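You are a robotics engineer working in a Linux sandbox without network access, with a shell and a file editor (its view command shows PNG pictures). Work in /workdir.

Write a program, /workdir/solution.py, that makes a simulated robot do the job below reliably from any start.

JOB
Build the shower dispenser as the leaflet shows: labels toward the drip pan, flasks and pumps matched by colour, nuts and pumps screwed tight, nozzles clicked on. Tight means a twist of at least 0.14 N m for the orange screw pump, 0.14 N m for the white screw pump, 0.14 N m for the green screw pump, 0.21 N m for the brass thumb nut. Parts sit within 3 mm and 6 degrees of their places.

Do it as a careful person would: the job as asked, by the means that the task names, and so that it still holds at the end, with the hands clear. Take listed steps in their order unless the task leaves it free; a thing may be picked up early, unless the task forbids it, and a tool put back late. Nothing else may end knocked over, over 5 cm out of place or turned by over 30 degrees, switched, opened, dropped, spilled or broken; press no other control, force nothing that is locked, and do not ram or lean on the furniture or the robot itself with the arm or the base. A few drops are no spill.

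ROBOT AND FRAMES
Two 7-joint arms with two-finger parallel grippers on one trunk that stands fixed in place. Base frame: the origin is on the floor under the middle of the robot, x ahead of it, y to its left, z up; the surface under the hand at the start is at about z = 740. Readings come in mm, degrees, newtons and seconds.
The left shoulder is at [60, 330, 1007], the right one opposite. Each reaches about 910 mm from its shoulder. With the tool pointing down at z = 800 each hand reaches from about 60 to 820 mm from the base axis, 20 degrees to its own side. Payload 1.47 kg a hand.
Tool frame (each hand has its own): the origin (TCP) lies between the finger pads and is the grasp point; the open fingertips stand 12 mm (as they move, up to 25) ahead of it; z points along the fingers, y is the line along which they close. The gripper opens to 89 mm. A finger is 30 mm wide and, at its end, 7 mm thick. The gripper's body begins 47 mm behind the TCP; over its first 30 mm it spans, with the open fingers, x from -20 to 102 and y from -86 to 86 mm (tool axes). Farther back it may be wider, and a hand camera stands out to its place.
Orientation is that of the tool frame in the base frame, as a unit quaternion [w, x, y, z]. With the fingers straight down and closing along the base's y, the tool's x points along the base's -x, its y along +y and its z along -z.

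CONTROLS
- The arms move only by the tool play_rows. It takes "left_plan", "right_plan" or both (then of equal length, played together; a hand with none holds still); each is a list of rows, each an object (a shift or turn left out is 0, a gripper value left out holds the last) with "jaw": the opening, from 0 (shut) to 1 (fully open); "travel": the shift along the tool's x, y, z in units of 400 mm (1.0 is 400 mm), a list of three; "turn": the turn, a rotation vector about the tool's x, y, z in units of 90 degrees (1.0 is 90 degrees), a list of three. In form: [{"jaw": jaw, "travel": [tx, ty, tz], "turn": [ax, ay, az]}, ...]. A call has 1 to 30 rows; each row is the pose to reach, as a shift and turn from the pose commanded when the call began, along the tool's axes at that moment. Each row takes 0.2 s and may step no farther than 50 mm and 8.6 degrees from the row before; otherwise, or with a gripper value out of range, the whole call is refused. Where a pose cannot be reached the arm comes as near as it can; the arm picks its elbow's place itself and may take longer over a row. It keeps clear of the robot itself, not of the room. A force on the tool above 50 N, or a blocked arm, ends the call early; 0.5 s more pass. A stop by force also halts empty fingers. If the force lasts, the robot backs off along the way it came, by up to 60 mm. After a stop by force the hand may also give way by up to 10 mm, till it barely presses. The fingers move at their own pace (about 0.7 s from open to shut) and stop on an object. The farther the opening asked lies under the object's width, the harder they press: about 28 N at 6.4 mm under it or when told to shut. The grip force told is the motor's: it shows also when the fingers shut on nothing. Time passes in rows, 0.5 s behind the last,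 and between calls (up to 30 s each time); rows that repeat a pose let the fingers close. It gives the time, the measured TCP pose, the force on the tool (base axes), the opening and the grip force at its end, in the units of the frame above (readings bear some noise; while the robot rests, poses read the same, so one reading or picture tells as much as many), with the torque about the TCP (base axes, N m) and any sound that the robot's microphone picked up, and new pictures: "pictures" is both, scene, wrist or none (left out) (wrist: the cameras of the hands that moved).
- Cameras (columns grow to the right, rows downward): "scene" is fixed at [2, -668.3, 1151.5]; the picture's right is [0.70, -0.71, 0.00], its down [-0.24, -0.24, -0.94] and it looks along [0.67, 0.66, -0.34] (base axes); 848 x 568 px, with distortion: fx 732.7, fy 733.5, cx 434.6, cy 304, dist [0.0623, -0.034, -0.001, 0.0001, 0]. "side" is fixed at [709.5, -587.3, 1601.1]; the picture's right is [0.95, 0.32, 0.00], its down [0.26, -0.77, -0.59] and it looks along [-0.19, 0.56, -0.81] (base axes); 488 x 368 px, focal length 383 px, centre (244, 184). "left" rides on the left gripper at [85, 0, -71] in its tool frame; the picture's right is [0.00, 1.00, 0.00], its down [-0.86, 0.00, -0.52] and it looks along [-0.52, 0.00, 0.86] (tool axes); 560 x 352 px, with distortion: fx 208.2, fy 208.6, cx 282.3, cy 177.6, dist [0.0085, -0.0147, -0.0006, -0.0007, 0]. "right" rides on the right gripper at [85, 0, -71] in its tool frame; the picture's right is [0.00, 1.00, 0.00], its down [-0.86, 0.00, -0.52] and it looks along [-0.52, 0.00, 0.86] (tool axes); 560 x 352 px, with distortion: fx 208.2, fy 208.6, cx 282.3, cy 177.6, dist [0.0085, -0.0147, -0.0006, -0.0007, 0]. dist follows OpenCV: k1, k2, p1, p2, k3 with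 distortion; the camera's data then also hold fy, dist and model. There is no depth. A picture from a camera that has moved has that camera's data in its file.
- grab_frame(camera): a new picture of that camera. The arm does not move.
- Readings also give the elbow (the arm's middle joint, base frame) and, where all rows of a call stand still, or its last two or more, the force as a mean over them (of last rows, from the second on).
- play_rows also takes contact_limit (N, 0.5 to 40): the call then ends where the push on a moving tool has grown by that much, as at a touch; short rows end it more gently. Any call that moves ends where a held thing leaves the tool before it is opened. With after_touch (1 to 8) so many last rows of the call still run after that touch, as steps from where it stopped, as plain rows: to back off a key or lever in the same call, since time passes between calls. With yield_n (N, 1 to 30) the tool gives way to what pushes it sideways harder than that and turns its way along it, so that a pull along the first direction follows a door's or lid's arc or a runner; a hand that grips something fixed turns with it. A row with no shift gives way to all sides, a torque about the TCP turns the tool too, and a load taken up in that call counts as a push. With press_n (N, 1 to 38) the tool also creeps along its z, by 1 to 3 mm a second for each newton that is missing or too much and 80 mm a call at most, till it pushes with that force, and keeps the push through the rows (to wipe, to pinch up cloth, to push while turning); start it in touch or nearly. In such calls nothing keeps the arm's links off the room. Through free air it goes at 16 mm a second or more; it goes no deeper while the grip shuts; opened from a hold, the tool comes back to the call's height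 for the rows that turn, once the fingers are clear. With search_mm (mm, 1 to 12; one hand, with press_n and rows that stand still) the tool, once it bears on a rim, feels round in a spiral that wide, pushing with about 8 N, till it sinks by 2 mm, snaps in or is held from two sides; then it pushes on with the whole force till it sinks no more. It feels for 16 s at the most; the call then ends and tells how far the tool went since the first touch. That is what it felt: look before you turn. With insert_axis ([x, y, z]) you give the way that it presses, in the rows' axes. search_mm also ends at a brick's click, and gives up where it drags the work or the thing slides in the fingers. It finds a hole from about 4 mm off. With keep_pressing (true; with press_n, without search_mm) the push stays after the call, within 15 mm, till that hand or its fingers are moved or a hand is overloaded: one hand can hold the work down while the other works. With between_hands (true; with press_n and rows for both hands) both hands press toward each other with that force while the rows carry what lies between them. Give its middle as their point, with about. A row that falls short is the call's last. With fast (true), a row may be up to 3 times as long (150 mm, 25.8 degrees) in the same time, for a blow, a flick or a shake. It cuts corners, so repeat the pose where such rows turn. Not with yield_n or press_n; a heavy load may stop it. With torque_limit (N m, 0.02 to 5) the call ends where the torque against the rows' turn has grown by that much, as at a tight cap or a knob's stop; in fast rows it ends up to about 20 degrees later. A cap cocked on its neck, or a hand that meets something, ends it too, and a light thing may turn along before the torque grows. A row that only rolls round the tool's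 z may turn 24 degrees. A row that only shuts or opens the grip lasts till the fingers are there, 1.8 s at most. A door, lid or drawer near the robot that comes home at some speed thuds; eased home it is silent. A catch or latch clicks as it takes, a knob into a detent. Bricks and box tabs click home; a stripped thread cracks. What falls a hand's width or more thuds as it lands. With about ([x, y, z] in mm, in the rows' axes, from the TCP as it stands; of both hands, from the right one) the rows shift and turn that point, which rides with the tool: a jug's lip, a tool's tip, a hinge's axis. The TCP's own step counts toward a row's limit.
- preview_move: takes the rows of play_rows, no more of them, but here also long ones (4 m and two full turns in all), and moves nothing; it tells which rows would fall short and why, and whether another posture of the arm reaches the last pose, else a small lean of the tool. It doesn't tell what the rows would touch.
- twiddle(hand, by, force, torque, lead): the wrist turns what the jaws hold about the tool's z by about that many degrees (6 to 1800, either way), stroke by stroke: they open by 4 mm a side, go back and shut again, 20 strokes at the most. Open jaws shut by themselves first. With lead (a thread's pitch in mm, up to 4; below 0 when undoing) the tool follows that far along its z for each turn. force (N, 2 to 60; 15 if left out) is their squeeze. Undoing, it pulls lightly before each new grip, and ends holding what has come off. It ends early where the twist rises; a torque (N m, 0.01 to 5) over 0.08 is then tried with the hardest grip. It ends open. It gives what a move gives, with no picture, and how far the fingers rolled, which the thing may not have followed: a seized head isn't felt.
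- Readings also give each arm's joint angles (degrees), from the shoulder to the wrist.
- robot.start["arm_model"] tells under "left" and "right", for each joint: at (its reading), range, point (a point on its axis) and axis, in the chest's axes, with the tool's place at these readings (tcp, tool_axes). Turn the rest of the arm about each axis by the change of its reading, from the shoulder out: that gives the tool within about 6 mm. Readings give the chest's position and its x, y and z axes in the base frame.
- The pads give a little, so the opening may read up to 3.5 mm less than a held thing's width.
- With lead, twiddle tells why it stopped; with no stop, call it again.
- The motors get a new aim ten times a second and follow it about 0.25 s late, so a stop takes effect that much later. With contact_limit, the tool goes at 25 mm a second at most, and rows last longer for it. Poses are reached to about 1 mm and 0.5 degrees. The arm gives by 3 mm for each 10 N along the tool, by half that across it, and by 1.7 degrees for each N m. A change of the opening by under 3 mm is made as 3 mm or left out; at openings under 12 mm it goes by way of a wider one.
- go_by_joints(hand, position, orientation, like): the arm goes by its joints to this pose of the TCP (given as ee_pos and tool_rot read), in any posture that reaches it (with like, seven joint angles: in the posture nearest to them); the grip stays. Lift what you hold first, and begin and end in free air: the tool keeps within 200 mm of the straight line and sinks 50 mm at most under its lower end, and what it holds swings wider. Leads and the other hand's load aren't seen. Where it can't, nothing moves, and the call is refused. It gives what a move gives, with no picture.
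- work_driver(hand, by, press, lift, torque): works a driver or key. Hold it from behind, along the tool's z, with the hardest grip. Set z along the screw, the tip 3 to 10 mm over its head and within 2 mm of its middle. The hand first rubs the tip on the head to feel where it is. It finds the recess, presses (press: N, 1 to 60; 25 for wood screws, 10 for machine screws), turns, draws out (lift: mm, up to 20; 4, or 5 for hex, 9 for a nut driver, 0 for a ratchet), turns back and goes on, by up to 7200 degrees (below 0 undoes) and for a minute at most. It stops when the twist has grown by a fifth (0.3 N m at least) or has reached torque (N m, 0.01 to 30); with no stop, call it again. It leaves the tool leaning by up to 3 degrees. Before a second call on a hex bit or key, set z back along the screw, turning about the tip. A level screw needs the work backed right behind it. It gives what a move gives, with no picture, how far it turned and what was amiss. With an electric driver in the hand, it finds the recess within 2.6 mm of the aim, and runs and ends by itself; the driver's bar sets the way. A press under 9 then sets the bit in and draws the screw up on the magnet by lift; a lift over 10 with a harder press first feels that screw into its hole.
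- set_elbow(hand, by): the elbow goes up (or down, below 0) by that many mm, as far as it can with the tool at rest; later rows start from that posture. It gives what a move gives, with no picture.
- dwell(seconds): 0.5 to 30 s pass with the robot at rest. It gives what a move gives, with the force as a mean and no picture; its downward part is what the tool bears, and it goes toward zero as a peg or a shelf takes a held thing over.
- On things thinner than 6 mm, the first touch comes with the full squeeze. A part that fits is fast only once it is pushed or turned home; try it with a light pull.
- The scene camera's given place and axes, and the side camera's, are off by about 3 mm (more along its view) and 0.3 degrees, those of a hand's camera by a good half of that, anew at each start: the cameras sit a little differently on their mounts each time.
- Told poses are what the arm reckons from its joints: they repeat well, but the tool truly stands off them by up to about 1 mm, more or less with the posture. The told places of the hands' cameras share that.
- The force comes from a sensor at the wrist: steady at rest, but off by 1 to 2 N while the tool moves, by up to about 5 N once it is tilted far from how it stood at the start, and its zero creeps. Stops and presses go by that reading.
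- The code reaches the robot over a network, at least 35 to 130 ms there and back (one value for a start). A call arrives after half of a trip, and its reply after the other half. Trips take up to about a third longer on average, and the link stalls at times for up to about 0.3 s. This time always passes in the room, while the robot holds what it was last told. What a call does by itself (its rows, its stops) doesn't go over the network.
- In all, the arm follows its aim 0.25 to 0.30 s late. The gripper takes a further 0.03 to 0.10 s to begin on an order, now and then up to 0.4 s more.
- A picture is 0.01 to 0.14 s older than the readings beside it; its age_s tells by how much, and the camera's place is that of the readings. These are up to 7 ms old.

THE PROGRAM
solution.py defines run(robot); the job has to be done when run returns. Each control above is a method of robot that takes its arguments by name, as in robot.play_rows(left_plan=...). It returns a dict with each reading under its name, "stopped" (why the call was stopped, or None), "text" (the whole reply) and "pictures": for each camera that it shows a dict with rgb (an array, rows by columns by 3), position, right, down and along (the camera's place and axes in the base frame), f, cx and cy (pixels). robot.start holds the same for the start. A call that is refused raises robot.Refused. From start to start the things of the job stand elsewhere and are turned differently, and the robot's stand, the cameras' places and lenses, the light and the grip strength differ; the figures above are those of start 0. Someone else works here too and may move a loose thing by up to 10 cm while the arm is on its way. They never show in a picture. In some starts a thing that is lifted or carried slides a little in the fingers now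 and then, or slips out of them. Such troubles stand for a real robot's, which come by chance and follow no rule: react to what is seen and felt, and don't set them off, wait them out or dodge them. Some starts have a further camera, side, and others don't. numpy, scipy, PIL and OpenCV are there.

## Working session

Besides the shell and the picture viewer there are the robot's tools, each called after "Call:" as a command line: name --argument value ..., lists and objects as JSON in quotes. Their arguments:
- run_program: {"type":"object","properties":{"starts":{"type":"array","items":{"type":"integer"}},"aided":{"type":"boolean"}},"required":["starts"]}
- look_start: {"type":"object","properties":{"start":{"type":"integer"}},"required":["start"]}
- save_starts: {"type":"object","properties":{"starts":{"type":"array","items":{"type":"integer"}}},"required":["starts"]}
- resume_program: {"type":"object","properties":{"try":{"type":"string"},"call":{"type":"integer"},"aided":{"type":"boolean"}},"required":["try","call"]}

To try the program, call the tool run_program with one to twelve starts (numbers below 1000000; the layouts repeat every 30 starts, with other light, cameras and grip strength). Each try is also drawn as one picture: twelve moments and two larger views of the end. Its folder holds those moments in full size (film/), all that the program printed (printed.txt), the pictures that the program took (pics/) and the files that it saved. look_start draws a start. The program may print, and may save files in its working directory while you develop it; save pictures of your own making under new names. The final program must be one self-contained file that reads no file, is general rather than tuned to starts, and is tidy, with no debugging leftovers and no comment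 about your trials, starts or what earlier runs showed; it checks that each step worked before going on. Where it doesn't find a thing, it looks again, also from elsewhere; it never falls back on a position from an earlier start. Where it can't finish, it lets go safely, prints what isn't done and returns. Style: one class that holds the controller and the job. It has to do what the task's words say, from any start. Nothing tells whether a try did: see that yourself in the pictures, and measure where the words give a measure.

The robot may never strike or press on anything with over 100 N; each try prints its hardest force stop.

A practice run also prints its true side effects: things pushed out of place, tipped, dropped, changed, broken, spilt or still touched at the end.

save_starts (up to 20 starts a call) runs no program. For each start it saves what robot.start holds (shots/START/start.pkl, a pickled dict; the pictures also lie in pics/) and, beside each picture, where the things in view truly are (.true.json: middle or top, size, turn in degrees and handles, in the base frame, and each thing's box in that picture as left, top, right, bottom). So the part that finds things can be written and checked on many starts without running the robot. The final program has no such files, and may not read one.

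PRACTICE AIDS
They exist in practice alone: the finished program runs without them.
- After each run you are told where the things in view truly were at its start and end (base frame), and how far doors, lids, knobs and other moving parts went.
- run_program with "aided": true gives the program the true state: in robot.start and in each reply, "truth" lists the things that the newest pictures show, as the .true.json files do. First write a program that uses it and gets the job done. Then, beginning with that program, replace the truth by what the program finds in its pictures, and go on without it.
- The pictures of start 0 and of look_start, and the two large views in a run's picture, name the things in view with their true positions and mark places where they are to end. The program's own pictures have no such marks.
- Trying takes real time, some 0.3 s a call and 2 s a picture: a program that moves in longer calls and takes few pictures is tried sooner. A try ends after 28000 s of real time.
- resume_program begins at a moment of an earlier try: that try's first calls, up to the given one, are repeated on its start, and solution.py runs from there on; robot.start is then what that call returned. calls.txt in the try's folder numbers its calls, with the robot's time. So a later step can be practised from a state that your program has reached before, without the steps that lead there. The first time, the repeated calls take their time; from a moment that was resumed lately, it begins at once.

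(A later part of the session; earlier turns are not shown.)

```bash
cd /workdir && sed -n 520,1062p dev/job.py
```

```text
                    part.seat, part.not_at = self.seat_under(part), []
                    return views + near
                part.not_at = part.not_at[-2:] + [middle_of(part)]
            part.pose, part.lost = guess, True
        if DEV and len(part.not_at) > 1: raise SystemExit("lost")  # dev
        raise RuntimeError(f"{part.name} is not to be found")

    def check_around(self, places, views):
        """Makes sure of the loose parts near places where something has fallen."""
        for part in self.parts[1:]:
            near = np.linalg.norm((middle_of(part) - places)[:, :2], axis=1).min() < 170
            if near and part.seat is None and not part.lost:
                part.lost = not (self.sees(part, views_of(part, views, 4, self.known()), on_table(part, 2))
                                 or self.sees(part, self.look_around(part), on_table(part, 2)))

    def seat_under(self, part):
        """How a part sits on the dispenser, if it has been found in a place of its own."""
        grip = GRIPS[part.kind]
        for kind, colour, seat in self.steps():
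            off = inverse(self.base.pose @ seat) @ part.pose
            x, y, z = off[:3, 3]
            skew = wrap(yaw_of(off), grip.period)
            if ((kind, colour) == (part.kind, part.colour) and np.hypot(x, y) < 4 and -4 < z < grip.rest + 3.5
                    and tilt_of(off) < 5 and abs(skew) < 8):
                return seat @ pose(z=np.clip(z, 0, grip.rest), yaw=yaw_of(off) - skew)
        return None

    def inspect(self):
        """Looks at the dispenser from two sides and brings the poses of its parts up to date."""
        views, side = [], SIDES[self.hand]
        x, y, _ = self.base.pose[:3, 3]
        for dx, dy, yaw in ((-10, -20, 90), (5, 0, 0)):
            self.travel(tool_pose(x + dx, y + side * dy, self.top() + 55, side * yaw), OPEN)
            views.append(self.look())
        freedoms = np.diag([1.5, 1.5, 0.7, 0.05, 0.05, 0.4])
        if not self.sees(self.base, views, freedoms):
            search(self.base, views, [])
            if not self.sees(self.base, views, freedoms):
                raise RuntimeError("the base is not to be seen")
        for part in self.parts:
            if part.seat is not None:
                part.pose = self.base.pose @ part.seat
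        self.sighted_by = self.hand
        return views

    def mind_slide(self):
        """Allows for how far the held part has slid between the pads; tells whether that could be seen."""
        part = self.held
        part.last_view = self.look()
        slide = slide_between(part.first_view, part.last_view, part.shape, inverse(part.first_grasp))
        if slide is not None:
            part.grasp = part.first_grasp @ inverse(slide)
            part.pose = self.tool() @ inverse(part.grasp)
        return slide is not None

    # ---- planning

    def loose(self, kind, colour=None):
        return [part for part in self.parts if part.kind == kind and colour in (None, part.colour) and part.seat is None]

    def seated(self, kind, seat):
        return next((part for part in self.parts if part.kind == kind and part.seat is not None
                     and gap_between(part.seat, seat)[0] < 15), None)

    def wariness(self, tool):
        """How much a tool pose is like those at which the hand has been held up."""
        gaps = [gap_between(tool, mishap) for mishap in self.mishaps]
        return sum(8 * np.exp(-(distance / 25) ** 2 - (angle / 22) ** 2) for distance, angle in gaps)

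    def plans(self, part, goal, pitches=PITCHES, also=()):
        """Hands and grasps that bring the part to the goal, the easiest first."""
        grip, plans, top = GRIPS[part.kind], [], self.top()
        points = self.obstacles(part, also)
        foot = top + HEADROOM - corners_of(part.shape)[..., 2].min() * (pitches != [0])
        for pitch, hand in itertools.product(pitches, SIDES):
            cost = abs(pitch) / 10 + 0.7 * (hand != self.hand)
            if len(plans) > 5 and cost + 2.6 > sorted(plan.effort for plan in plans)[5]:
                continue
            grasps = {yaw: grasp_of(grip, yaw, pitch) for yaw in grip.yaws}
            drop = overhang(grip, grasps[grip.yaws[0]])
            pick, place = ({yaw: effort_of(hand, frame @ grasp, grip.width + room, points, max(foot + grasp[2, 3], top + 50))
                            for yaw, grasp in grasps.items()}
                           for frame, room in ((part.pose, 12), (raised(goal, drop), 8)))
            for here in grip.yaws:
                there = min((yaw for yaw in grip.yaws if (yaw - here) % grip.period == 0), key=place.get)
                effort = cost + pick[here] + place[there] + part.tried.count((hand, pitch, here))
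                effort += self.wariness(part.pose @ grasps[here])
                if effort < np.inf:
                    effort += 3 * hidden_share(part, (part.pose @ grasps[here] @ MOUNT)[:3, 3], self.fixtures) ** 2
                    plans.append(Record(effort=effort, part=part, hand=hand, grasp=grasps[here], width=grip.width,
                                        opening=grip.width + 12, out=UP, key=(hand, pitch, here), goal=goal @ pose(yaw=there - here),
                                        level=max(foot + grasps[here][2, 3], top + 50)))
        return sorted(plans, key=lambda plan: plan.effort)

    def choose(self, plans):
        """The first of the plans whose poses the arm can really reach."""
        for plan in plans[:20]:
            self.switch(plan.hand)
            stops = [frame @ plan.grasp for frame in (plan.part.pose, plan.goal)]
            if self.reaches([frame for stop in stops
                             for frame in (at_level(stop, plan.level), stop, at_level(stop, plan.level))]):
                plan.part.tried.append(plan.key)
                note("plan", plan.key, round(plan.effort, 1))  # dev
                return plan
        return None

    def free_spots(self, part, lies, yaws):
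        """Poses on the bare table of a part that lies so over the origin, the roomiest first."""
        things = spatial.cKDTree(self.obstacles(part)[:, :2])
        outline = surface(Record(shape=part.shape, pose=lies), 15)
        places = np.array(list(itertools.product(range(420, 640, 15), range(-450, 451, 25), [0])))
        spots = []
        for yaw in yaws:
            points = (places[:, None] + carry(pose(yaw=yaw), outline))[..., :2]
            room = np.minimum(things.query(points)[0], 1.5 * (points[..., 0] - 380)).min(1)
            merit = room.clip(None, 100) - abs(places[:, 1]) / 20 - places[:, 0] / 20
            spots += [(merit[index], pose(*places[index], yaw) @ lies) for index in np.argsort(-merit)[:90] if room[index] > 10]
        return [spot for _, spot in sorted(spots, key=lambda pair: -pair[0])]

    def holds(self, part):
        """Hands and grasps that can take a part however it lies."""
        points, holds, level = self.obstacles(), [], self.top() + 70
        away = np.linalg.norm(points - middle_of(part), axis=1)
        around = np.vstack([points[away < 70], points[(away >= 70) & (away < 300)][::3]])
        for hold, hand in itertools.product(grasps_from_above(part, around), SIDES):
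            tool = part.pose @ hold.grasp
            key = (hand, *np.round(tool[:3, 2] * 4), *np.round(tool[:3, 3] / 15))
            effort = hold.effort + effort_of(hand, tool, hold.opening, NOTHING, level)
            effort += self.wariness(tool) + part.tried.count(key)
            if effort < np.inf:
                holds.append(Record(**{**vars(hold), "effort": effort + 0.5 * (hand != self.hand)},
                                    part=part, hand=hand, out=-tool[:3, 2], key=key, level=level))
        note("holds", len(holds))  # dev
        return holds

    def plans_to_lay(self, part):
        """Plans that put a part on the table: upright, else with its top toward the robot for the next grip."""
        points, plans, kinds = self.obstacles(part), [], []
        options = [(hold.effort + cost, hold, lies) for hold in self.holds(part) for cost, lies in ways_to_lay(part, hold)]
        for cost, hold, lies in sorted(options, key=lambda option: option[0]):
            kind = (hold.hand, *np.round((part.pose @ hold.grasp)[:3, [0, 2]].ravel() * 4), round(tilt_of(lies) / 20))
            if kind in kinds:
                continue
            kinds.append(kind)
            efforts = [(effort_of(hold.hand, spot @ hold.grasp, hold.width + 8, points, hold.level)
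                        + 2 * spot[0, 2] + rank / 200, rank, spot)
                       for rank, spot in enumerate(self.free_spots(part, lies, range(0, 360, 30))) if rank % 5 == 0]
            effort, _, spot = min(efforts, default=(np.inf, 0, None))
            if effort < np.inf:
                plans.append(Record(**{**vars(hold), "effort": cost + effort, "goal": spot}))
            if len(plans) == 16 or len(kinds) == 40:
                break
        return sorted(plans, key=lambda plan: plan.effort)

    def plans_to_turn(self, part, goal):
        """Plans that take a lying pump straight to its goal."""
        points, plans = self.obstacles(part), []
        for hold in self.holds(part):
            if (lean := 180 - tilt_of(hold.grasp)) < 70:
                level = self.top() + HEADROOM + TUBE + hold.grasp[2, 3]
                effort, yaw = min((effort_of(hold.hand, goal @ pose(yaw=yaw) @ hold.grasp, hold.width + 8, points, level), yaw)
                                  for yaw in range(0, 360, 20))
                if effort < np.inf:
                    plans.append(Record(**{**vars(hold), "effort": hold.effort + effort + lean / 20, "goal": goal @ pose(yaw=yaw)}))
        return sorted(plans, key=lambda plan: plan.effort)[::2]

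    def plans_to_push(self, part):
        """Plans that push a part with the shut fingers toward where it has more room."""
        others, plans, level = [other for other in self.known() if other is not part], [], self.top() + 50
        points, itself = np.vstack([surface(other, 9) for other in others]), surface(part)
        for gain, shift in sorted(shifts_for_room(part, others, yaw_of(self.base.pose)), key=lambda pair: -pair[0]):
            found, poses = [], sorted(pushing_poses(part, unit(shift)), key=lambda pair: pair[0])
            shifts = [pose(*length * unit(shift)) for length in np.arange(0, min(np.linalg.norm(shift) + 10, 140), 11)]
            for (cost, tool), hand in itertools.product(poses, SIDES):
                if len(found) < 60 and effort_of(hand, tool, 0, itself, level) < np.inf:
                    stroke = (effort_of(hand, step @ tool, 0, points, level) for step in shifts)
                    if len(efforts := list(itertools.takewhile(np.isfinite, stroke))) > 2:
                        effort = cost + np.mean(efforts) + self.wariness(tool) - gain / 3 - len(efforts) / 2
                        found.append(Record(effort=effort, part=part, hand=hand, grasp=inverse(part.pose) @ tool,
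                                            goal=shifts[len(efforts) - 1] @ part.pose, key=None, level=level))
            plans += sorted(found, key=lambda plan: plan.effort)[:4]
            if len(plans) > 12:
                break
        note("pushes", len(plans))  # dev
        return sorted(plans, key=lambda plan: plan.effort)

    # ---- handling

    def approach(self, plan):
        """Brings the open fingers round the part, looking at it twice on the way, and shuts them."""
        part, grasp, views, count = plan.part, plan.grasp, [], len(self.mishaps)
        above = surface(part)[:, 2].max() + 15 - lowest(part.pose @ grasp, plan.width)
        back = pose(*plan.out * min(above / plan.out[2], 70))
        self.travel(at_level(back @ part.pose @ grasp, self.top() + 50), OPEN)
        for shift in (3, 1.2):
            view = self.look()
            if views_of(part, [view], 1) and hidden_share(part, (view.tool @ view.mount)[:3, 3], self.known()) < 0.5:
                views.append(view)
                if not self.sees(part, [view], on_table(part, shift)):
                    part.lost, self.mishaps = True, self.mishaps[:count]
                    raise RuntimeError(f"{part.name} is not where it was")
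            if shift == 3:
                self.mishaps.append(part.pose @ grasp)
                self.go(back @ part.pose @ grasp, plan.opening, contact_limit=8)
        fit(part, views, self.known(), on_table(part, 1, 0.5))
        if not self.move(part.pose @ grasp, contact_limit=6):
            self.move(part.pose @ grasp, contact_limit=4)
        if gap_between(part.pose @ grasp, self.tool())[0] < 3:
            self.grip(0)
        note(" grip", self.width(), show(inverse(part.pose @ grasp) @ self.tool()))  # dev
        if abs(self.width() - plan.width) > 2.5:
            part.lost = True
            self.grip(plan.opening)
            self.go(back @ self.aim[self.hand])
            raise RuntimeError(f"{part.name} did not come between the fingers")
        self.mishaps.pop()

    def pick(self, plan):
        part = plan.part
        self.approach(plan)
        held = inverse(self.tool()) @ part.pose
        held[1, 3] = inverse(plan.grasp)[1, 3]
        self.held, part.grasp, part.origin = part, inverse(held), part.pose
        part.first_view, part.first_grasp = self.look(), part.grasp
        if not self.move(pose(*25 * plan.out) @ self.aim[self.hand], contact_limit=10) and self.now["stopped"]:
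            self.mishaps.append(part.origin @ part.grasp)
            self.move(part.origin @ part.grasp, contact_limit=15)
            part.lost = True
            self.let_go()
            raise RuntimeError(f"{part.name} is caught")

    def let_go(self):
        """Opens the fingers a little and draws them up along their pads."""
        self.held, across = None, self.tool()[:3, 1]
        self.grip(self.width() + 8)
        self.go(pose(*45 * unit(UP - across * across[2])) @ self.aim[self.hand])

    def hover(self, goal):
        """Brings the held part over a goal and tells whether its pose in the hand is still known."""
        self.convey(goal @ self.held.grasp)
        known = self.mind_slide()
        self.go(at_level(goal @ self.held.grasp, self.aim[self.hand][2, 3]))
        return known

    def put_down(self, spot):
        part = self.held
        self.hover(spot)
        self.move(raised(spot @ part.grasp, 25), contact_limit=6)
        self.move(raised(spot @ part.grasp, -2), stride=10, contact_limit=4)
        self.let_go()
        part.pose = spot

    def set_aside(self, part, goal, pitches=PITCHES, also=()):
        """Moves a part to a spot on the table from which it can be brought to its goal."""
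        for spot in self.free_spots(part, pose(z=TABLE_Z), (0, -15, 15))[:90:3]:
            part.pose, stands = spot, part.pose
            onward = self.plans(part, goal, pitches, also)
            part.pose = stands
            if onward and (plan := self.choose(self.plans(part, spot))):
                note("aside", show(spot))  # dev
                self.pick(plan)
                self.put_down(plan.goal)
                return True
        return False

    def shove(self, plan):
        """Pushes a part along with the shut fingers."""
        start, end = plan.part.pose @ plan.grasp, plan.goal @ plan.grasp
        note("shove", show(plan.part.pose), "by", (end - start)[:3, 3], "from", show(start), round(180 - tilt_of(start)))  # dev
        self.travel(at_level(start, plan.level), 0)
        self.mishaps.append(start)
        plan.part.lost = True
        self.go(start, contact_limit=6)
        self.move(end, contact_limit=7)
        plan.part.pose = self.tool() @ inverse(plan.grasp)
        self.go(pose(*5 * unit((start - end)[:3, 3])) @ raised(self.tool(), 1))

    def lay_down(self, part):
        """Puts a part on the bare table, upright if the grip allows it; one that can't be gripped is pushed."""
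        if plan := self.choose(self.plans_to_lay(part)):
            note("lay", show(plan.goal), round(tilt_of(plan.goal)), "tilts", round(180 - tilt_of(part.pose @ plan.grasp)), round(180 - tilt_of(plan.goal @ plan.grasp)))  # dev
            self.pick(plan)
            self.put_down(plan.goal)
        elif plan := self.choose(self.plans_to_push(part)):
            self.shove(plan)
        else:
            part.lost = True
            raise RuntimeError(f"{part.name} is out of reach")
        part.lost = True
        self.find(part)

    def recover(self):
        """Puts back what is still held, finds what is lost and stands up what has fallen."""
        if part := self.held:
            self.go(raised(self.aim[self.hand], 10))
            self.put_down(part.origin)
            part.lost = True
        for part in [part for part in self.parts if part.lost]:
            self.sighted_by, last_seen = None, middle_of(part)
            views = self.find(part)
            self.check_around([last_seen, middle_of(part)], views)
        for part in self.parts:
            if part.lost:
                self.find(part)
        for part in self.parts:
            if part.seat is None and part.kind != "pump" and tilt_of(part.pose) > 1:
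                self.lay_down(part)
                if tilt_of(part.pose) > 1:
                    raise RuntimeError(f"{part.name} does not stand yet")

    # ---- fitting

    def lower(self, goal, entry, force):
        """Lowers the held part, slowly where it meets the rim, and gives the height that is left."""
        tool = goal @ self.held.grasp
        slowly = [raised(tool, height) for height in np.arange(entry + 2, max(entry - 8, -3), -1.0)]
        if self.move(raised(tool, entry + 3), rest=1, contact_limit=force + 2) and self.play(slowly, contact_limit=force):
            self.move(raised(tool, -3), stride=20, contact_limit=7)
        self.mind_slide()
        left = step_of(inverse(goal) @ self.held.pose)
        note(" lower", np.round(left, 1), self.now[self.hand + "_wrist_force"])  # dev
        return left[2]

    def back_off(self, goal, entry):
        self.go(at_level(self.aim[self.hand], (goal @ self.held.grasp)[2, 3] + entry + 3), stride=10)

    def insert(self, goal, entry):
        """Lowers the held part into its seat; where it lands on the rim, lifts it and tries beside."""
        for x, y, yaw in PECKS:
            if self.lower(goal @ pose(x, y, 0, yaw), entry, 3.5) < min(entry / 2, 10):
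                return
            self.back_off(goal, entry)
        raise RuntimeError(f"{self.held.name} does not go in")

    def start_on(self, goal, entry):
        """Starts a nut, pump or nozzle on its stud: feels the rim beside it, then where it sinks deeper."""
        heights = {}
        for probe in PROBES:
            if (height := self.lower(goal @ pose(*probe), entry, 8)) < entry + 3:
                heights[probe] = height
                rim, deepest = max(heights.values()), min(heights, key=heights.get)
                if rim - heights[deepest] > 1.5:
                    if deepest != probe:
                        self.back_off(goal, entry)
                        height = self.lower(goal @ pose(*deepest), entry, 8)
                    if rim - height > 4.5 or rim - self.push(goal) > 3.8:
                        return
                    del heights[deepest]
            self.back_off(goal, entry)
        raise RuntimeError(f"{self.held.name} does not go on")

    def push(self, goal):
        """Pushes the held part firmly down and gives the height that is left."""
        self.play([self.aim[self.hand]] * 8, press_n=16, insert_axis=(-self.tool()[2, :3]).tolist())
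        self.move(self.tool())
        self.mind_slide()
        note(" push", round(step_of(inverse(goal) @ self.held.pose)[2], 1))  # dev
        return step_of(inverse(goal) @ self.held.pose)[2]

    def place(self, plan):
        """Brings a part to its seat, or onto the stud on which it is to be fastened."""
        part, grip = plan.part, GRIPS[plan.part.kind]
        seat = inverse(self.base.pose) @ plan.goal
        if self.sighted_by != self.hand:
            self.inspect()
        self.pick(plan)
        goal = self.base.pose @ seat
        if not self.hover(goal):
            raise RuntimeError(f"{part.name} has shifted in the fingers")
        views = views_of(self.base, [part.last_view], 1)
        if 0 < fit(Record(**vars(self.base)), views, self.known()[1:], on_table(self.base, 2)) < 0.2:
            raise RuntimeError("the base has been moved")
        if grip.rest:
            self.start_on(goal, grip.entry)
        else:
            drop = overhang(grip, plan.grasp)
            self.insert(raised(goal, drop), grip.entry - drop)
        part.seat = raised(seat, grip.rest)
        self.let_go()
        part.pose = self.base.pose @ part.seat

    def tighten(self, part, seat):
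        """Screws a nut or pump down until the twist has twice risen to its torque."""
        thread, grip = THREADS[part.kind], GRIPS[part.kind]
        plan = self.choose(self.plans(part, part.pose, [0]))
        if not plan:
            raise RuntimeError(f"{part.name} is out of reach")
        self.approach(plan)
        centre = part.pose[:2, 3]
        floor = (self.base.pose @ seat @ plan.grasp)[2, 3]
        tight = 0
        for _ in range(thread.calls):
            self.now = self.robot.twiddle(hand=self.hand, by=120 if tight else 720, force=28 if tight else 15,
                                          lead=thread.lead, torque=thread.torque)
            tight += "torque asked for" in (self.now["stopped"] or "")
            tool = self.aim[self.hand] = self.tool()
            note(" screw", self.now.get("fingers rolled"), tight, np.round(tool[:3, 3] - [*centre, floor], 1), self.now["stopped"] if not tight else "", self.now.get("heard"))  # dev
            self.move(tool_pose(*centre, max(tool[2, 3], floor), heading(tool)), grip.width + 10)
            if tight == 2:
                break
        self.go(raised(self.aim[self.hand], 45))
        if tight < 2:
            raise RuntimeError(f"{part.name} does not get tight")

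    def press(self, point, force, yaws=ANY_YAW):
        """Presses with the shut fingertips down to a point on the dispenser; tells whether it got home."""
        tools = [self.base.pose @ tool_pose(*point, yaw) @ pose(z=-fingertip(0)) for yaw in yaws]
        _, hand, tool = min(((effort_of(hand, tool, 0, NOTHING, self.top() + 50) + (hand != self.hand), hand, tool)
                             for hand in SIDES for tool in tools), key=lambda option: option[0])
        self.switch(hand)
        self.travel(raised(tool, 30), 0)
        self.move(raised(tool, 9), stride=10, contact_limit=5)
        self.play([raised(tool, height) for height in np.linspace(7, -GIVE * force - 8, 24)], contact_limit=force)
        left, snapped = self.tool()[2, 3] - tool[2, 3], "snap" in str(self.now.get("heard"))
        note(" press", force, round(left, 1), snapped, self.now[hand + "_wrist_force"], bool(self.now["stopped"]))  # dev
        self.go(raised(tool, 45))
        return snapped or abs(left) < 3.2

    def fasten(self, part, seat):
        """Whatever a part needs once it has been let go."""
        x, y, z = seat[:3, 3]
        if part.kind in THREADS:
            self.tighten(part, seat)
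        elif part.kind == "nozzle":
            if not any(self.press((x, y, z + 18), force) for force in (30, 38)):
                raise RuntimeError("the nozzle does not click on")
        elif part.kind == "yoke":
            for _ in range(3):
                if all([self.press((x, side * FLASK_PITCH / 2, z + 6), 10, (90, 270)) for side in (-1, 1)]):
                    break

    def sits(self, part, views):
        """Whether the views show a part in its place, and a flask with its label toward the pan."""
        place = part.pose = self.base.pose @ part.seat
        seen = self.sees(part, views, np.diag([1.2, 1.2, 2, 1, 1, 1.5 * (GRIPS[part.kind].period > 15)]))
        off, part.pose = abs(step_of(inverse(place) @ part.pose)), place
        if part.kind == "flask": note(" label", round(label_marks(part, views, self.known())[0] * 100, 1))  # dev
        if part.kind == "flask":
            front, *rest = label_marks(part, views, self.known())
            seen = seen and front > np.nanmax([FAINT_PRINT, *rest])
        return seen and (off < [3, 3, 4.2, 3.5, 3.5, 5]).all()

    def confirm(self, part):
        """Checks from several sides that a part sits in its place."""
        self.grip(OPEN)
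        if not self.sits(part, [self.look()] + self.inspect()) and not self.sits(part, self.look_around(part)):
            part.lost = True
            raise RuntimeError(f"{part.name} does not sit in its place")

    # ---- the steps

    def free_yoke(self):
        """Sets the yoke aside if the flasks, once in, would bar the hand's way to it."""
        yoke, goal = self.loose("yoke")[0], self.base.pose @ pose(FLASK_X, 0, PLATE + SLEEVE_TOP)
        coming = [new_part(kind, colour, self.base.pose @ seat)
                  for kind, colour, seat in self.steps() if kind in ("flask", "sleeve")]
        if not yoke.tried and not any(plan.effort < 8 for plan in self.plans(yoke, goal, also=coming)):
            self.set_aside(yoke, goal, also=coming)

    def bring(self, kind, colour, seat):
        """Takes the handiest part of a kind to the seat, by way of the table if need be."""
        if kind == "flask" and len(self.loose(kind)) == 3:
            self.free_yoke()
        pitches, parts = [0] if kind == "nut" else PITCHES, self.loose(kind, colour)
        for _ in range(2):
            goal = self.base.pose @ seat
            plans = sum((self.plans(part, goal, pitches) if tilt_of(part.pose) < 20 else self.plans_to_turn(part, goal)
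                         for part in parts), [])
            if plan := self.choose(sorted(plans, key=lambda found: found.effort)):
                self.place(plan)
                return plan.part
            if kind == "pump" or not self.set_aside(parts[0], goal, pitches):
                break
        self.lay_down(parts[0])
        raise RuntimeError(f"{parts[0].name} had to be moved first")

    def install(self, kind, colour, seat):
        self.recover()
        part = self.seated(kind, seat) or self.bring(kind, colour, seat)
        self.fasten(part, seat)
        part.seat = at_level(part.seat, seat[2, 3])
        self.confirm(part)

    def review(self):
        """Looks once more at the parts that later work could have knocked, and puts them right."""
        views = self.inspect()
        for kind, colour, seat in self.steps():
            part = self.seated(kind, seat)
            if kind in ("pan", "grid", "nozzle") and not (part and self.sits(part, views)):
                note("REVIEW", kind)  # dev
                self.install(kind, colour, seat)

    def withdraw(self):
        """Puts down what is still held and takes the hand clear of the work."""
        if self.held:
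            self.put_down(self.held.origin)
        self.travel(parking(self.hand))

    def persist(self, action, *details):
        """Tries an action again and again and tells whether it has worked."""
        for _ in range(ATTEMPTS):
            try:
                action(*details)
                return True
            except Exception as setback:
                if not isinstance(setback, RuntimeError): note(traceback.format_exc())  # dev
                print(f"Setback: {setback}.")
        return False

    def steps(self):
        yoke_level = PLATE + SLEEVE_TOP
        yield "pan", "blue", pose(PAN_X, 0, PLATE)
        yield "grid", "steel", pose(PAN_X, 0, PLATE + 3.6)
        for colour, y in self.pockets.items():
            yield "flask", colour, pose(FLASK_X, y, PLATE)
        for y in (POST_Y, -POST_Y):
            yield "sleeve", "black", pose(FLASK_X, y, PLATE)
        yield "yoke", "steel", pose(FLASK_X, 0, yoke_level)
        for y in (POST_Y, -POST_Y):
            yield "nut", "brass", pose(FLASK_X, y, yoke_level + 6)
        for colour, y in self.pockets.items():
            yield "pump", colour, pose(FLASK_X, y, yoke_level + 9)
        for y in POCKETS:
            yield "nozzle", "black", pose(FLASK_X, y, yoke_level + 33)

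    def build(self):
        if self.persist(self.survey):
            undone = list(self.steps())
            while undone and self.persist(self.install, *undone[0]):
                del undone[0]
            if undone:
                print("Not done: fitting", ", ".join(f"a {colour} {kind}" for kind, colour, _ in undone))
            elif self.persist(self.review):
                print("The dispenser is built.")
            else:
                print("Not done: the pan, the grid or a nozzle is out of place.")
        else:
            print("Not done: nothing is built, as the parts were not all found.")
        self.persist(self.withdraw)


def run(robot):
    Builder(robot).build()
```

```bash
cd /workdir && cat dev/vis3.py
```

```text
# --------------------------------------------------------------- search for a fallen part

REVERSIBLE, PALE = ("sleeve", "yoke"), ("white", "steel")
OPEN_ENDS, HOLLOW = {"pan": 1, "nut": -1}, 0.07  # the shade varies by more than this at an open end
FLIPS = [twist([0, 0, 0, *180 * axis]) for axis in np.eye(3)]
LOOKALIKES = {"flask": [pose(yaw=30), pose(yaw=60)],
              "nut": [pose(yaw=yaw) @ twist([0, 0, 0, 90, 0, 0]) for yaw in range(0, 360, 30)]}
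SPACE = np.stack(np.meshgrid(np.arange(372, 830, 6), np.arange(-600, 600, 6), TABLE_Z + np.arange(4, 170, 7),
                             indexing="ij"), -1).astype(float)


def clues_in(view, colours, others):
    """How far away the known things are in a view, and how much each pixel speaks for a further
    thing of each of the colours (the maps lie one under another)."""
    camera, lens, size = view.tool @ view.mount, view.lens, view.image.shape[1::-1]
    v, u = np.mgrid[1:size[1]:2, 1:size[0]:2]
    rays = unit(np.dstack([(u - lens["cx"]) / lens["f"], (v - lens["cy"]) / lens["f"], 1 + 0 * u])) @ camera[:3, :3].T
    depth, shown, owner = (found.reshape(*u.shape, -1) for found in cast(others, camera[:3, 3], rays.reshape(-1, 3)))
    x, y, _ = np.moveaxis(camera[:3, 3] + rays * (camera[2, 3] - TABLE_Z) / (-rays[..., 2:]).clip(1e-3), -1, 0)
    known = (owner[..., 0] >= 0) | (380 < x) & (x < 900) & (abs(y) < 590)
    kinds = np.array([other.kind for other in others] + ["table"])[owner[..., 0]]
    masks, maps = colour_masks(view), []
    for colour in colours:
        alike = (owner[..., 0] >= 0) & (np.linalg.norm((shown - np.log(COLOURS[colour])) @ TONES.T, axis=-1) < 0.45)
        alike |= (kinds == "leaflet") | (kinds == "flask") & (colour in PALE)
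        pro, con = (cv2.resize(np.float32(np.where(known, sure, unsure) * ~ndimage.binary_dilation(alike)), size)
                    for sure, unsure in ((1, 0.2), (0.25, 0.2) if colour in PALE else (0.5, 0.3)))
        maps.append(cv2.GaussianBlur(pro * masks[colour] - con * (masks[None] - masks[colour]), (0, 0), 0.7))
    return Record(view=view, camera=camera, maps=np.vstack(maps),
                  depth=cv2.resize(np.float32(depth), size, interpolation=cv2.INTER_NEAREST))


def read_clue(clue, points, layers=0):
    """What a view says of points, how much that counts, and the directions in which it sees them."""
    local = carry(inverse(clue.camera), points)
    distance, pixels = np.linalg.norm(local, axis=-1), project(clue.view, local)
    seen = in_picture(clue.view, local) & (distance < pick_pixels(clue.depth, pixels, cv2.INTER_NEAREST) + 4)
    pixels[..., 1] += layers * len(clue.depth)
    return pick_pixels(clue.maps, pixels), seen * (250 / distance.clip(100)) ** 2, local / distance[..., None]


def spots_in(clues, barred):
    """The places in space, other than the barred ones, where the views speak most for a further thing."""
    places = SPACE.reshape(len(SPACE), -1, 3)
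    total, votes = np.zeros(places.shape[:2]), 0.3
    for clue in clues:
        said, weight, _ = read_clue(clue, places)
        total, votes = total + said * weight.clip(0, 1.5), votes + weight.clip(0, 1.5)
    found = ndimage.gaussian_filter((total / votes).reshape(SPACE.shape[:3]), 1)
    spots = list(barred)
    for _ in range(3):
        for spot in spots:
            found[np.linalg.norm((SPACE - spot)[..., :2], axis=-1) < 40] = 0
        if found.max() > 0.08:
            spots.append(SPACE[np.unravel_index(found.argmax(), found.shape)])
            note("  spot", spots[-1], round(found.max(), 2))  # dev
    return spots[len(barred):]


def skin_of(part, colours):
    """Points all over a part's outside, their normals (as long as their areas are large) and colours."""
    shape = np.array(block(0, 0, 0, 19.5, 42, 170, "blue")) if part.kind == "pan" else part.shape[part.shape[:, 6] > 0.5]
    spacing, found = np.sqrt((shape[:, HALF] * np.roll(shape[:, HALF], 1, 1)).sum() / 18), []
    for solid, axis, side in itertools.product(shape, range(3), (-1, 1)):
        half = solid[HALF]
        counts = np.where(np.arange(3) == axis, 1, np.ceil(2 * half / spacing))
        grid = np.stack(np.meshgrid(*[(2 * np.arange(count) + 1) / count - 1 for count in counts]), -1).reshape(-1, 3)
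        normals = 0 * grid + side * np.eye(3)[axis]
        grid, area = grid + normals, 4 * half.prod() / half[axis] / len(grid)
        if solid[ROUND]:
            grid[:, :2], area = unit(grid[:, :2]) * abs(grid[:, :2]).max(1, keepdims=True), area * np.pi / 4
            normals = normals if axis == 2 else grid * [1, 1, 0]
        layer = np.argmin([abs(solid[COLOUR] - np.log(COLOURS[colour])).sum() for colour in colours])
        found.append(np.c_[solid[MIDDLE] + grid * half, normals * area, np.full(len(grid), layer)])
    found = np.vstack(found)
    found = found[distance_to(shape, found[:, :3] + 0.5 * unit(found[:, 3:6])) > 0]
    return found[:, :3], found[:, 3:6], found[:, 6]


def relief_of(things):
    """For each cell of the table, the top of what stands there."""
    relief, points = np.full(AREA.shape[:2], TABLE_Z), np.vstack([surface(thing, CELL - 0.5) for thing in things])
    np.maximum.at(relief, cells_of(points), points[:, 2])
    return relief


def fall_of(points, relief):
    """How far sets of points would fall, or have to rise out of the table."""
    heights = points[..., 2]
    return (heights - relief[cells_of(points)]).min(-1).clip(0) + (heights.min(-1) - TABLE_Z).clip(None, 0)


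def best_cover(spot, skin, clues, relief, stance):
    """The two resting poses at a spot whose outlines cover most of a part's colour, bred from random ones."""
    chance, (points, normals, layers) = np.random.default_rng(0), skin
    middle = points.mean(0)
    points = points - middle
    radii = np.sqrt((points ** 2).sum(1).mean() - points.var(0))

    def rate(turns, places):
        axes, total = turns.as_matrix().transpose(0, 2, 1), 0
        placed = points @ axes + places[:, None]
        places[:, 2] -= (fall := fall_of(placed, relief))
        for clue in clues:
            said, weight, rays = read_clue(clue, placed - fall[:, None, None] * UP, layers)
            total = total + (said * weight * (-(normals @ (axes @ clue.camera[:3, :3]) * rays).sum(-1)).clip(0)).sum(1)
        return total

    count, kept, young = 1200, 12, 16
    angles = chance.uniform(0, 360, (count, 3))
    angles[:, 1:] = {"upright": 0, "level": angles[:, 1:] // 90 * 90, "any": angles[:, 1:]}[stance]
    turns = Rotation.from_euler("ZXZ", angles, degrees=True)
    places = spot - turns.apply(chance.choice(points, count)) * [0.9, 0.9, 0.5]
    best = np.argsort(rate(turns, places))[-kept:]
    for size in 8 * 0.8 ** np.arange(12):
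        parents, share = np.repeat(best, young), size * (np.arange(kept * young)[:, None] % young > 0)
        steps = share * chance.normal(size=(kept * young, 7)) * (chance.random((kept * young, 7)) < 0.6)
        turns = (Rotation.from_rotvec(0.7 * steps[:, 6:] * UP / radii.mean()) * turns[parents]
                 * Rotation.from_rotvec(0.7 * steps[:, 3:6] / radii * (stance == "any")))
        places = places[parents] + steps[:, :3]
        scores = rate(turns, places)
        best = young * np.arange(kept) + scores.reshape(kept, young).argmax(1)
    return [(scores[index], twist([*places[index], *turns[index].as_rotvec(degrees=True)]) @ pose(*-middle))
            for index in best[np.argsort(-scores[best])[[0, 3]]]]


def any_way(part, shift):
    """All six freedoms of a part, with the turns about its middle."""
    corners = corners_of(part.shape).reshape(-1, 3)
    middle, size = part.shape[0, MIDDLE], np.ptp(corners, axis=0) ** 2 / 4
    turns = np.diag((50 * shift / np.sqrt(size.sum() - size)).clip(0, 5 * shift))
    turns[2] *= OUTLINES[part.kind][1] > 0
    return np.vstack([np.c_[shift * np.eye(3), np.zeros((3, 3))], np.c_[np.radians(np.cross(middle, turns)), turns]])


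def turned_over(part):
    return part.pose @ pose(z=corners_of(part.shape)[..., 2].max()) @ FLIPS[0]


def set_upright(part, views, others):
    """Makes a pose that is all but upright exactly so."""
    middle, corners = pose(*part.shape[0, MIDDLE]), corners_of(part.shape)
    if part.kind in REVERSIBLE and tilt_of(part.pose) > 90:
        part.pose = turned_over(part)
    upright = pose(*middle_of(part), yaw_of(part.pose)) @ inverse(middle)
    if abs(carry(upright, corners) - carry(part.pose, corners)).max() < 3:
        part.pose = upright
        if abs(upright[2, 3] - TABLE_Z) < 3:
            part.pose[2, 3] = TABLE_Z
        fit(part, views_of(part, views, 4, others), others, on_table(part, 1))


def unevenness(part, end, views, others):
    """How much the shade varies over the middle of a part's top (end 1) or foot (-1)."""
    height = corners_of(part.shape)[..., 2].max() * (end > 0)
    reach = 0.85 * part.shape[0, 4] * (0.7 if part.shape[0, ROUND] else 1)
    x, y = np.meshgrid(*[np.linspace(-reach, reach, 15)] * 2)
    points, found = carry(part.pose, np.dstack([x, y, 0 * x + height])), []
    trend = np.c_[np.ones(x.size), x.ravel(), y.ravel()]
    for view in views:
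        camera = view.tool @ view.mount
        rays, local = (points - camera[:3, 3]).reshape(-1, 3), carry(inverse(camera), points)
        if (unit(rays) @ part.pose[:3, 2] * end < -0.35).all() and in_picture(view, local).all():
            if (cast(scenery(view, part, others), camera[:3, 3], unit(rays))[2][:, 0] == 0).all():
                shade = np.log(pick_pixels(view.image, project(view, local)).mean(-1) + 4).ravel()
                found.append(np.std(shade - trend @ np.linalg.lstsq(trend, shade, rcond=None)[0]))
    return np.median(found) if found else HOLLOW


def locate(part, views, others, everywhere=True):
    """Looks for a part in any pose, where it is thought to be or everywhere; tells how well the best fits."""
    colours = [part.colour] + ["black", "white"] * (part.kind == "pump")
    clues = {id(view): clues_in(view, colours, others) for view in views}
    skin, relief, middle = skin_of(part, colours), relief_of(others), pose(*part.shape[0, MIDDLE])

    def near(place):
        part.pose = place
        return views_of(part, views, 5, others)

    def judge(place):
        shots = near(place)
        for shift in (2.5, 0.8):
            quality = fit(part, shots, others, on_table(part, shift, shift) if tilt_of(place) < 0.1 else any_way(part, shift))
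        edges = sum((found.weight * (abs(found.offset) < 0.9) - 0.15).sum() for view in shots
                    if (found := trace(view, part, others, 2)))
        share = np.nan_to_num(colour_share(part, shots, others), nan=0.3)
        note("  judge", show(part.pose), f"tilt {tilt_of(part.pose):.0f} q{quality:.2f} e{edges:.0f} s{share:.2f}")  # dev
        tilt, fall = tilt_of(part.pose), fall_of(carry(part.pose, skin[0]), relief)
        likely = (1 + 0.12 * (tilt < 0.1)) / (1 + (fall / 10) ** 2)
        return Record(merit=edges * quality * min(share, 0.5) * likely, quality=quality * (share > 0.2), pose=part.pose)

    guesses = [pose(z=-fall_of(carry(part.pose, skin[0]), relief)) @ part.pose]
    spots = [(spot, shown) for spot in (spots_in(clues.values(), part.not_at) if everywhere else [middle_of(part)])
             if (shown := [clues[id(view)] for view in near(pose(*spot) @ inverse(middle))])]
    for stance in ("upright", "level", "any"):
        covers = [cover for spot, shown in spots for cover in best_cover(spot, skin, shown, relief, stance)]
        guesses += [place for _, place in sorted(covers, key=lambda cover: -cover[0])[:3]]
    best = max(map(judge, guesses), key=lambda guess: guess.merit)
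    for turns in (LOOKALIKES.get(part.kind, []), FLIPS):
        best = max([best] + [judge(best.pose @ middle @ turn @ inverse(middle)) for turn in turns],
                   key=lambda guess: guess.merit)
    shots, end = near(best.pose), OPEN_ENDS.get(part.kind)
    if end and unevenness(part, end, shots, others) < unevenness(part, -end, shots, others):
        judge(turned_over(part))
    set_upright(part, views, others)
    return best.quality
```

```bash
cd /workdir && cat dev/off.py dev/sim.py dev/tloc.py dev/hook.py dev/build.py dev/drops.py dev/drops_core.py dev/x_nut.py; ls runs | tail -20
```

```text
import pickle,json,glob,time,sys
exec(open('dev/vis.py').read()+open('dev/vis2.py').read()+open('dev/vis3.py').read())
note=print
np.set_printoptions(suppress=True,linewidth=200,precision=2)
def mkview(r,h,mount=MOUNT):
    p=r['pictures'][h];tool=np.eye(4);tool[:3,:3]=Rotation.from_matrix(np.array([p['right'],p['down'],p['along']]).T@MOUNT[:3,:3].T).as_matrix();tool[:3,3]=r[h+'_ee_pos']
    rgb=p['rgb'] if p['rgb'].ndim==3 else cv2.imdecode(p['rgb'],1)
    return Record(image=cv2.GaussianBlur(rgb.astype('f4'),(0,0),.6),rgb=rgb,lens=p,tool=tool,mount=mount,opening=r[h+'_grip_width'],hand=h,masks=None,layers={},tint=None)
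def truth(s):
    al={}
    for f in glob.glob(f'shots/{s%30}/pics/*.true.json'):
        for t in json.load(open(f))['things']: al[(t['name'],tuple(t['centre']))]=t
    out=[]
    for t in al.values():
        k=[k for k in OUTLINES if k in t['name']][-1] if 'yoke' not in t['name'] else 'yoke'
        x,y,z=t['centre'];a=t['yaw']+90
        if k=='nozzle': x+=14.5*np.cos(np.radians(a));y+=14.5*np.sin(np.radians(a))
        out.append((k,x,y,a))
    return out
def draw(view,parts,sc=2,only=None):
    im=cv2.resize(view.rgb,None,fx=sc,fy=sc,interpolation=cv2.INTER_CUBIC)
    for p in only or parts:
        t=trace(view,p,parts,2)
        if t:
            for u,o,w in zip(t.pixel,t.offset,t.weight): cv2.circle(im,tuple(np.round(u*sc+(sc-1)/2).astype(int)),1,(0,255,255) if abs(o)<.9 and w>.3 else (255,0,255),-1)
    return im
def show(f): return '(%.1f %.1f %.1f|%.1f %.1f %.1f)' % tuple(step_of(f))
class Run:
    def __init__(s,name):
        s.d=glob.glob(f'runs/{name}')[0];x=pickle.load(open(s.d+'/log.pkl','rb'));s.L,s.F=x[:2];s.n0=x[2] if len(x)>2 else 0
    def view(s,c,mount=MOUNT):
        r=s.L[c-s.n0][2];v=mkview(r,list(r['pictures'])[0],mount);v.call=c;v.tint=s.tint(v.hand);return v
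    def tint(s,h):
        if not hasattr(s,'T'):
            s.T=pickle.loads(pickle.load(open(s.d+'/cps.pkl','rb'))[200])[2].get('tints') if s.n0 else None
            if not s.T: V=[mkview(r,k) for n,_,r in s.L[:60] for k in r.get('pictures',{})][:12];s.T={k:table_tint([v for v in V if v.hand==k]) for k in('left','right')}
        return s.T[h]
    def shots(s,a=0,b=1e9): return [i+s.n0 for i,x in enumerate(s.L) if x[2].get('pictures') and a<=i+s.n0<b]
    def fit(s,call,kind=None,i=-1):
        c,k,col,before,after,q,vs,oth,fr=[f for f in s.F if f[0]==call and kind in(None,f[1])][i]
        p=new_part(k,col,after);p.before=before;p.q=q;p.fr=fr
        return p,[s.view(*v) for v in vs],[new_part(*o) for o in oth]
def save(ims,cols,out='v/a.png'):
    h=max(i.shape[0] for i in ims);w=max(i.shape[1] for i in ims);M=np.zeros((h*-(-len(ims)//cols),w*cols,3),'u1')
    for n,i in enumerate(ims): M[n//cols*h:n//cols*h+i.shape[0],n%cols*w:n%cols*w+i.shape[1]]=i
    cv2.imwrite(out,M[...,::-1])
def label(im,t): im=im.copy();cv2.putText(im,str(t),(4,14),0,.5,(255,255,0));return im
def state(R,i=200): return pickle.loads(pickle.load(open(R.d+'/cps.pkl','rb'))[i])[2]
def views(R,a,b):
    st=state(R);V=[R.view(c) for c in R.shots(a,b)]
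    for v in V: v.mount=st['mounts'][v.hand]
    return V
def crop(v,p,parts,sc=4,r=45):
    im=draw(v,parts,sc,[p]);u=project(v,carry(inverse(v.tool@v.mount),middle_of(p)))*sc
    return label(cv2.getRectSubPix(im,(int(2*r*sc),int(2*r*sc)),(float(u[0]),float(u[1]))),v.call)
exec(open('dev/off.py').read());exec(open('dev/job.py').read());DEV=False
def builder(R,i=200):
    b=Builder.__new__(Builder);b.__dict__.update(state(R,i))
    for p in b.parts: p.shape=shape_of(p.kind,p.colour);p.not_at=[]
    if not hasattr(b,'fixtures'): b.fixtures=[new_part('leaflet','white',leaflet_in(views(R,0,60)[:12]))] if not R.n0 else []
    b.mishaps=[]
    for p in b.fixtures: p.shape=shape_of(p.kind,p.colour)
    return b
# upright parts in the survey views, found by locate
exec(open('dev/sim.py').read())
note=lambda *a:None
for n in sys.argv[1:]:
    R=Run(n);b=builder(R,0);V=views(R,0,60)[:12];out=[]
    for p in b.parts[1:]:
        if p.kind not in('flask','pump','pan','yoke') or any(o.startswith(p.name) for o in out): continue
        t=p.pose;m=middle_of(p);p.lost=True;p.pose=pose(600,0,950);q=locate(p,V,b.known());d=np.linalg.norm(middle_of(p)-m)
        out.append(f'{p.name} {d:.1f}/{tilt_of(p.pose):.0f}/{wrap(yaw_of(p.pose)-yaw_of(t),OUTLINES[p.kind][1] or 1):.0f} q{q:.2f}');p.pose=t;p.lost=False
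    print(n,'; '.join(o[4:] for o in out),flush=True)


# ---- dev only
import pickle, base64, traceback, time, zlib
np.set_printoptions(suppress=True, linewidth=200, precision=2)
DEV = True; NOTES = []; TAP = None
def note(*a): NOTES.append(f'[{TAP.n0 + len(TAP.log)}] ' + ' '.join(str(x) for x in a))
_print = print
def print(*a):
    note('!!', *a)
    if not str(a[0]).startswith('Setback'): _print(f'[{TAP.n0 + len(TAP.log)}]', *a)
def show(f):
    s = step_of(f); return '(%.1f %.1f %.1f|%.1f %.1f %.1f)' % tuple(s)
def extra(r):
    return ' | '.join(l[:400] for l in r['text'].split('\n') if l and not l.startswith(('left_', 'right_', 'chest', 'clock', 'left joints', 'right joints')))
class Tap:
    def __init__(s, robot): s.r, s.start, s.log, s.n0 = robot, robot.start, [], 0
    def __getattr__(s, n):
        f = getattr(s.r, n)
        if not callable(f) or n == 'Refused': return f
        def g(**k):
            r = f(**k); d = dict(r)
            d['pictures'] = {h: {**p, 'rgb': cv2.imencode('.png', np.asarray(p['rgb']))[1]} for h, p in r.get('pictures', {}).items()}
            s.log.append((n, k, d)); return r
        return g
FITS = []; _fit = fit
def fit(part, views, others, freedoms):
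    before = part.pose; q = _fit(part, views, others, freedoms)
    FITS.append((TAP.n0 + len(TAP.log), part.kind, part.colour, before, part.pose, q, [(v.call, v.mount) for v in views], [(o.kind, o.colour, o.pose) for o in others if o is not part], freedoms))
    return q
LASTVIEW = [None]; _look = Builder.look
def look(self):
    v = _look(self); v.call = TAP.n0 + len(TAP.log) - 1; LASTVIEW[0] = v; return v
Builder.look = look
def run(robot):
    global TAP
    tap = TAP = Tap(robot); b = Builder(tap); first = 0; cps = {}
    def cp(i):
        for p in b.parts:
            if p is not b.held: p.first_view = p.last_view = None
        cps[i] = pickle.dumps((i, tap.n0 + len(tap.log), {k: v for k, v in b.__dict__.items() if k not in ('robot', 'now')}))
    try:
        if STATE:
            first, tap.n0, st = pickle.loads(zlib.decompress(base64.b64decode(STATE))); b.__dict__.update(st); first = FIRST if FIRST >= 0 else first
            for p in b.parts: p.shape = shape_of(p.kind, p.colour); p.not_at = []; b.__dict__.setdefault('fixtures', [])
            for p in b.fixtures: p.shape = shape_of(p.kind, p.colour)
        else:
            b.survey()
        if EXTRA: exec(EXTRA, globals(), dict(b=b, robot=tap, cp=cp))
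        for i, step in enumerate(b.steps()):
            if i < first: continue
            cp(i)
            if i >= LAST: break
            note(f'== step {i} {step[0]} {step[1]} t={b.now.get("clock")} cpu={time.process_time():.0f}')
            if not b.persist(b.install, *step): print('FAILED step', i); break
        else:
            b.persist(b.review); b.withdraw(); print('all done')
    except (Exception, SystemExit):
        note(traceback.format_exc()); print(traceback.format_exc()[-160:])
    cp(200)
    open('notes.txt', 'w').write('\n'.join(NOTES) + '\n')
    pickle.dump(cps, open('cps.pkl', 'wb')); pickle.dump((tap.log, FITS, tap.n0), open('log.pkl', 'wb'))
# build.py [final] [from=RUN:STEP] [last=N] [extra=FILE]
import sys,pickle,base64,zlib,glob
a=dict(x.split('=') if '=' in x else (x,1) for x in sys.argv[1:])
s=''.join(open('/workdir/dev/'+f).read() for f in('vis.py','vis2.py','vis3.py','job.py'))
if 'final' in a:
    s=''.join(l for l in s.splitlines(True) if not l.rstrip().endswith('# dev'))
else:
    st=''
    if 'from' in a:
        r,i=a['from'].split(':');d=glob.glob(f'/workdir/runs/{r}')[0];c=pickle.load(open(d+'/cps.pkl','rb'))[int(i)]
        st=base64.b64encode(zlib.compress(c)).decode();print('resume',d,'call',pickle.loads(c)[1])
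    s+=open('/workdir/dev/hook.py').read()+f"STATE={st!r}\nLAST={a.get('last',99)}\nFIRST={a.get('first',-1)}\nEXTRA={open(a['extra']).read() if 'extra' in a else ''!r}\n"
open('/workdir/solution.py','w').write(s);compile(s,'s','exec')
# EXTRA: let go of parts on purpose during the carry, to test the recovery
import random
rng = random.Random(str(robot.start['left_ee_pos']) + str(robot.start['pictures']['scene']['position'] if 'scene' in robot.start.get('pictures', {}) else ''))
def patch(b, rng, P):
    convey, follow, install, st = b.convey, b.follow, b.install, dict(drop=False, inside=False, seen=[])
    def install2(kind, colour, seat):
        key = (kind, *seat[:3, 3])
        if key not in st['seen']: st['seen'].append(key); st['drop'] = rng.random() < P.get(kind, .5)
        return install(kind, colour, seat)
    def convey2(t):
        st['inside'] = True
        try: convey(t)
        finally: st['inside'] = False
    def follow2(rows, *a, **k):
        if not (st['inside'] and st['drop']): return follow(rows, *a, **k)
        st['drop'] = False; n = rng.randint(len(rows) // 3 + 1, len(rows)); part = b.held
        if n > 5: follow(rows[:n - 4])
        R = b.rows(rows[max(0, n - 4) if n > 5 else 0:n + 1]); R[max(0, len(R) - 3)]['jaw'] = min(1, (b.width() + 20) / OPEN)
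        b.now = b.robot.play_rows(**{b.hand + '_plan': R}); b.aim[b.hand] = b.tool()
        part.pose = b.tool() @ inverse(part.grasp); b.held, part.lost = None, True
        note('DROP', part.name, show(part.pose)); raise RuntimeError('test drop of ' + part.kind)
    Builder.install = lambda s, *a: install2(*a); Builder.convey = lambda s, t: convey2(t); Builder.follow = lambda s, *a, **k: follow2(*a, **k)
globals()['ATTEMPTS']=10
patch(b, rng, dict(flask=.35, sleeve=.4, pan=.4, grid=.4, yoke=.5, nut=.4, pump=.5, nozzle=.4))
# EXTRA: let go of parts on purpose during the carry, to test the recovery
import random
rng = random.Random(str(robot.start['left_ee_pos']) + str(robot.start['pictures']['scene']['position'] if 'scene' in robot.start.get('pictures', {}) else ''))
def patch(b, rng, P):
    convey, follow, install, st = b.convey, b.follow, b.install, dict(drop=False, inside=False, seen=[])
    def install2(kind, colour, seat):
        key = (kind, *seat[:3, 3])
        if key not in st['seen']: st['seen'].append(key); st['drop'] = rng.random() < P.get(kind, .5)
        return install(kind, colour, seat)
    def convey2(t):
        st['inside'] = True
        try: convey(t)
        finally: st['inside'] = False
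    def follow2(rows, *a, **k):
        if not (st['inside'] and st['drop']): return follow(rows, *a, **k)
        st['drop'] = False; n = rng.randint(len(rows) // 3 + 1, len(rows)); part = b.held
        if n > 5: follow(rows[:n - 4])
        R = b.rows(rows[max(0, n - 4) if n > 5 else 0:n + 1]); R[max(0, len(R) - 3)]['jaw'] = min(1, (b.width() + 20) / OPEN)
        b.now = b.robot.play_rows(**{b.hand + '_plan': R}); b.aim[b.hand] = b.tool()
        part.pose = b.tool() @ inverse(part.grasp); b.held, part.lost = None, True
        note('DROP', part.name, show(part.pose)); raise RuntimeError('test drop of ' + part.kind)
    Builder.install = lambda s, *a: install2(*a); Builder.convey = lambda s, t: convey2(t); Builder.follow = lambda s, *a, **k: follow2(*a, **k)
# EXTRA: let go of parts on purpose during the carry, to test the recovery
import random
rng = random.Random(str(robot.start['left_ee_pos']) + str(robot.start['pictures']['scene']['position'] if 'scene' in robot.start.get('pictures', {}) else ''))
def patch(b, rng, P):
    convey, follow, install, st = b.convey, b.follow, b.install, dict(drop=False, inside=False, seen=[])
    def install2(kind, colour, seat):
        key = (kind, *seat[:3, 3])
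        if key not in st['seen']: st['seen'].append(key); st['drop'] = rng.random() < P.get(kind, .5)
        return install(kind, colour, seat)
    def convey2(t):
        st['inside'] = True
        try: convey(t)
        finally: st['inside'] = False
    def follow2(rows, *a, **k):
        if not (st['inside'] and st['drop']): return follow(rows, *a, **k)
        st['drop'] = False; n = rng.randint(1, len(rows)); part = b.held
        if n > 5: follow(rows[:n - 4])
        R = b.rows(rows[max(0, n - 4) if n > 5 else 0:n + 1]); R[max(0, len(R) - 3)]['jaw'] = min(1, (b.width() + 20) / OPEN)
        b.now = b.robot.play_rows(**{b.hand + '_plan': R}); b.aim[b.hand] = b.tool()
        part.pose = b.tool() @ inverse(part.grasp); b.held, part.lost = None, True
        note('DROP', part.name, show(part.pose)); raise RuntimeError('test drop of ' + part.kind)
    Builder.install = lambda s, *a: install2(*a); Builder.convey = lambda s, t: convey2(t); Builder.follow = lambda s, *a, **k: follow2(*a, **k)
robot.n0=452; b.hand='left'; b.aim={h:b.tool(h) for h in SIDES}; b.sighted_by=None
n=b.loose('sleeve')[0]; n.pose=pose(466,276,740); n.lost=True
globals()['ATTEMPTS']=6
patch(b, rng, dict(sleeve=0,yoke=1,nut=0, pump=1, nozzle=0))
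022_start49
022_start53
022_start72
023_start72
024_start0
025_start72
026_start53
027_start48
028_start48
029_start49
030_start49
031_start50
031_start51
031_start52
031_start54
032_start50
033_start55
033_start56
033_start57
033_start58
```

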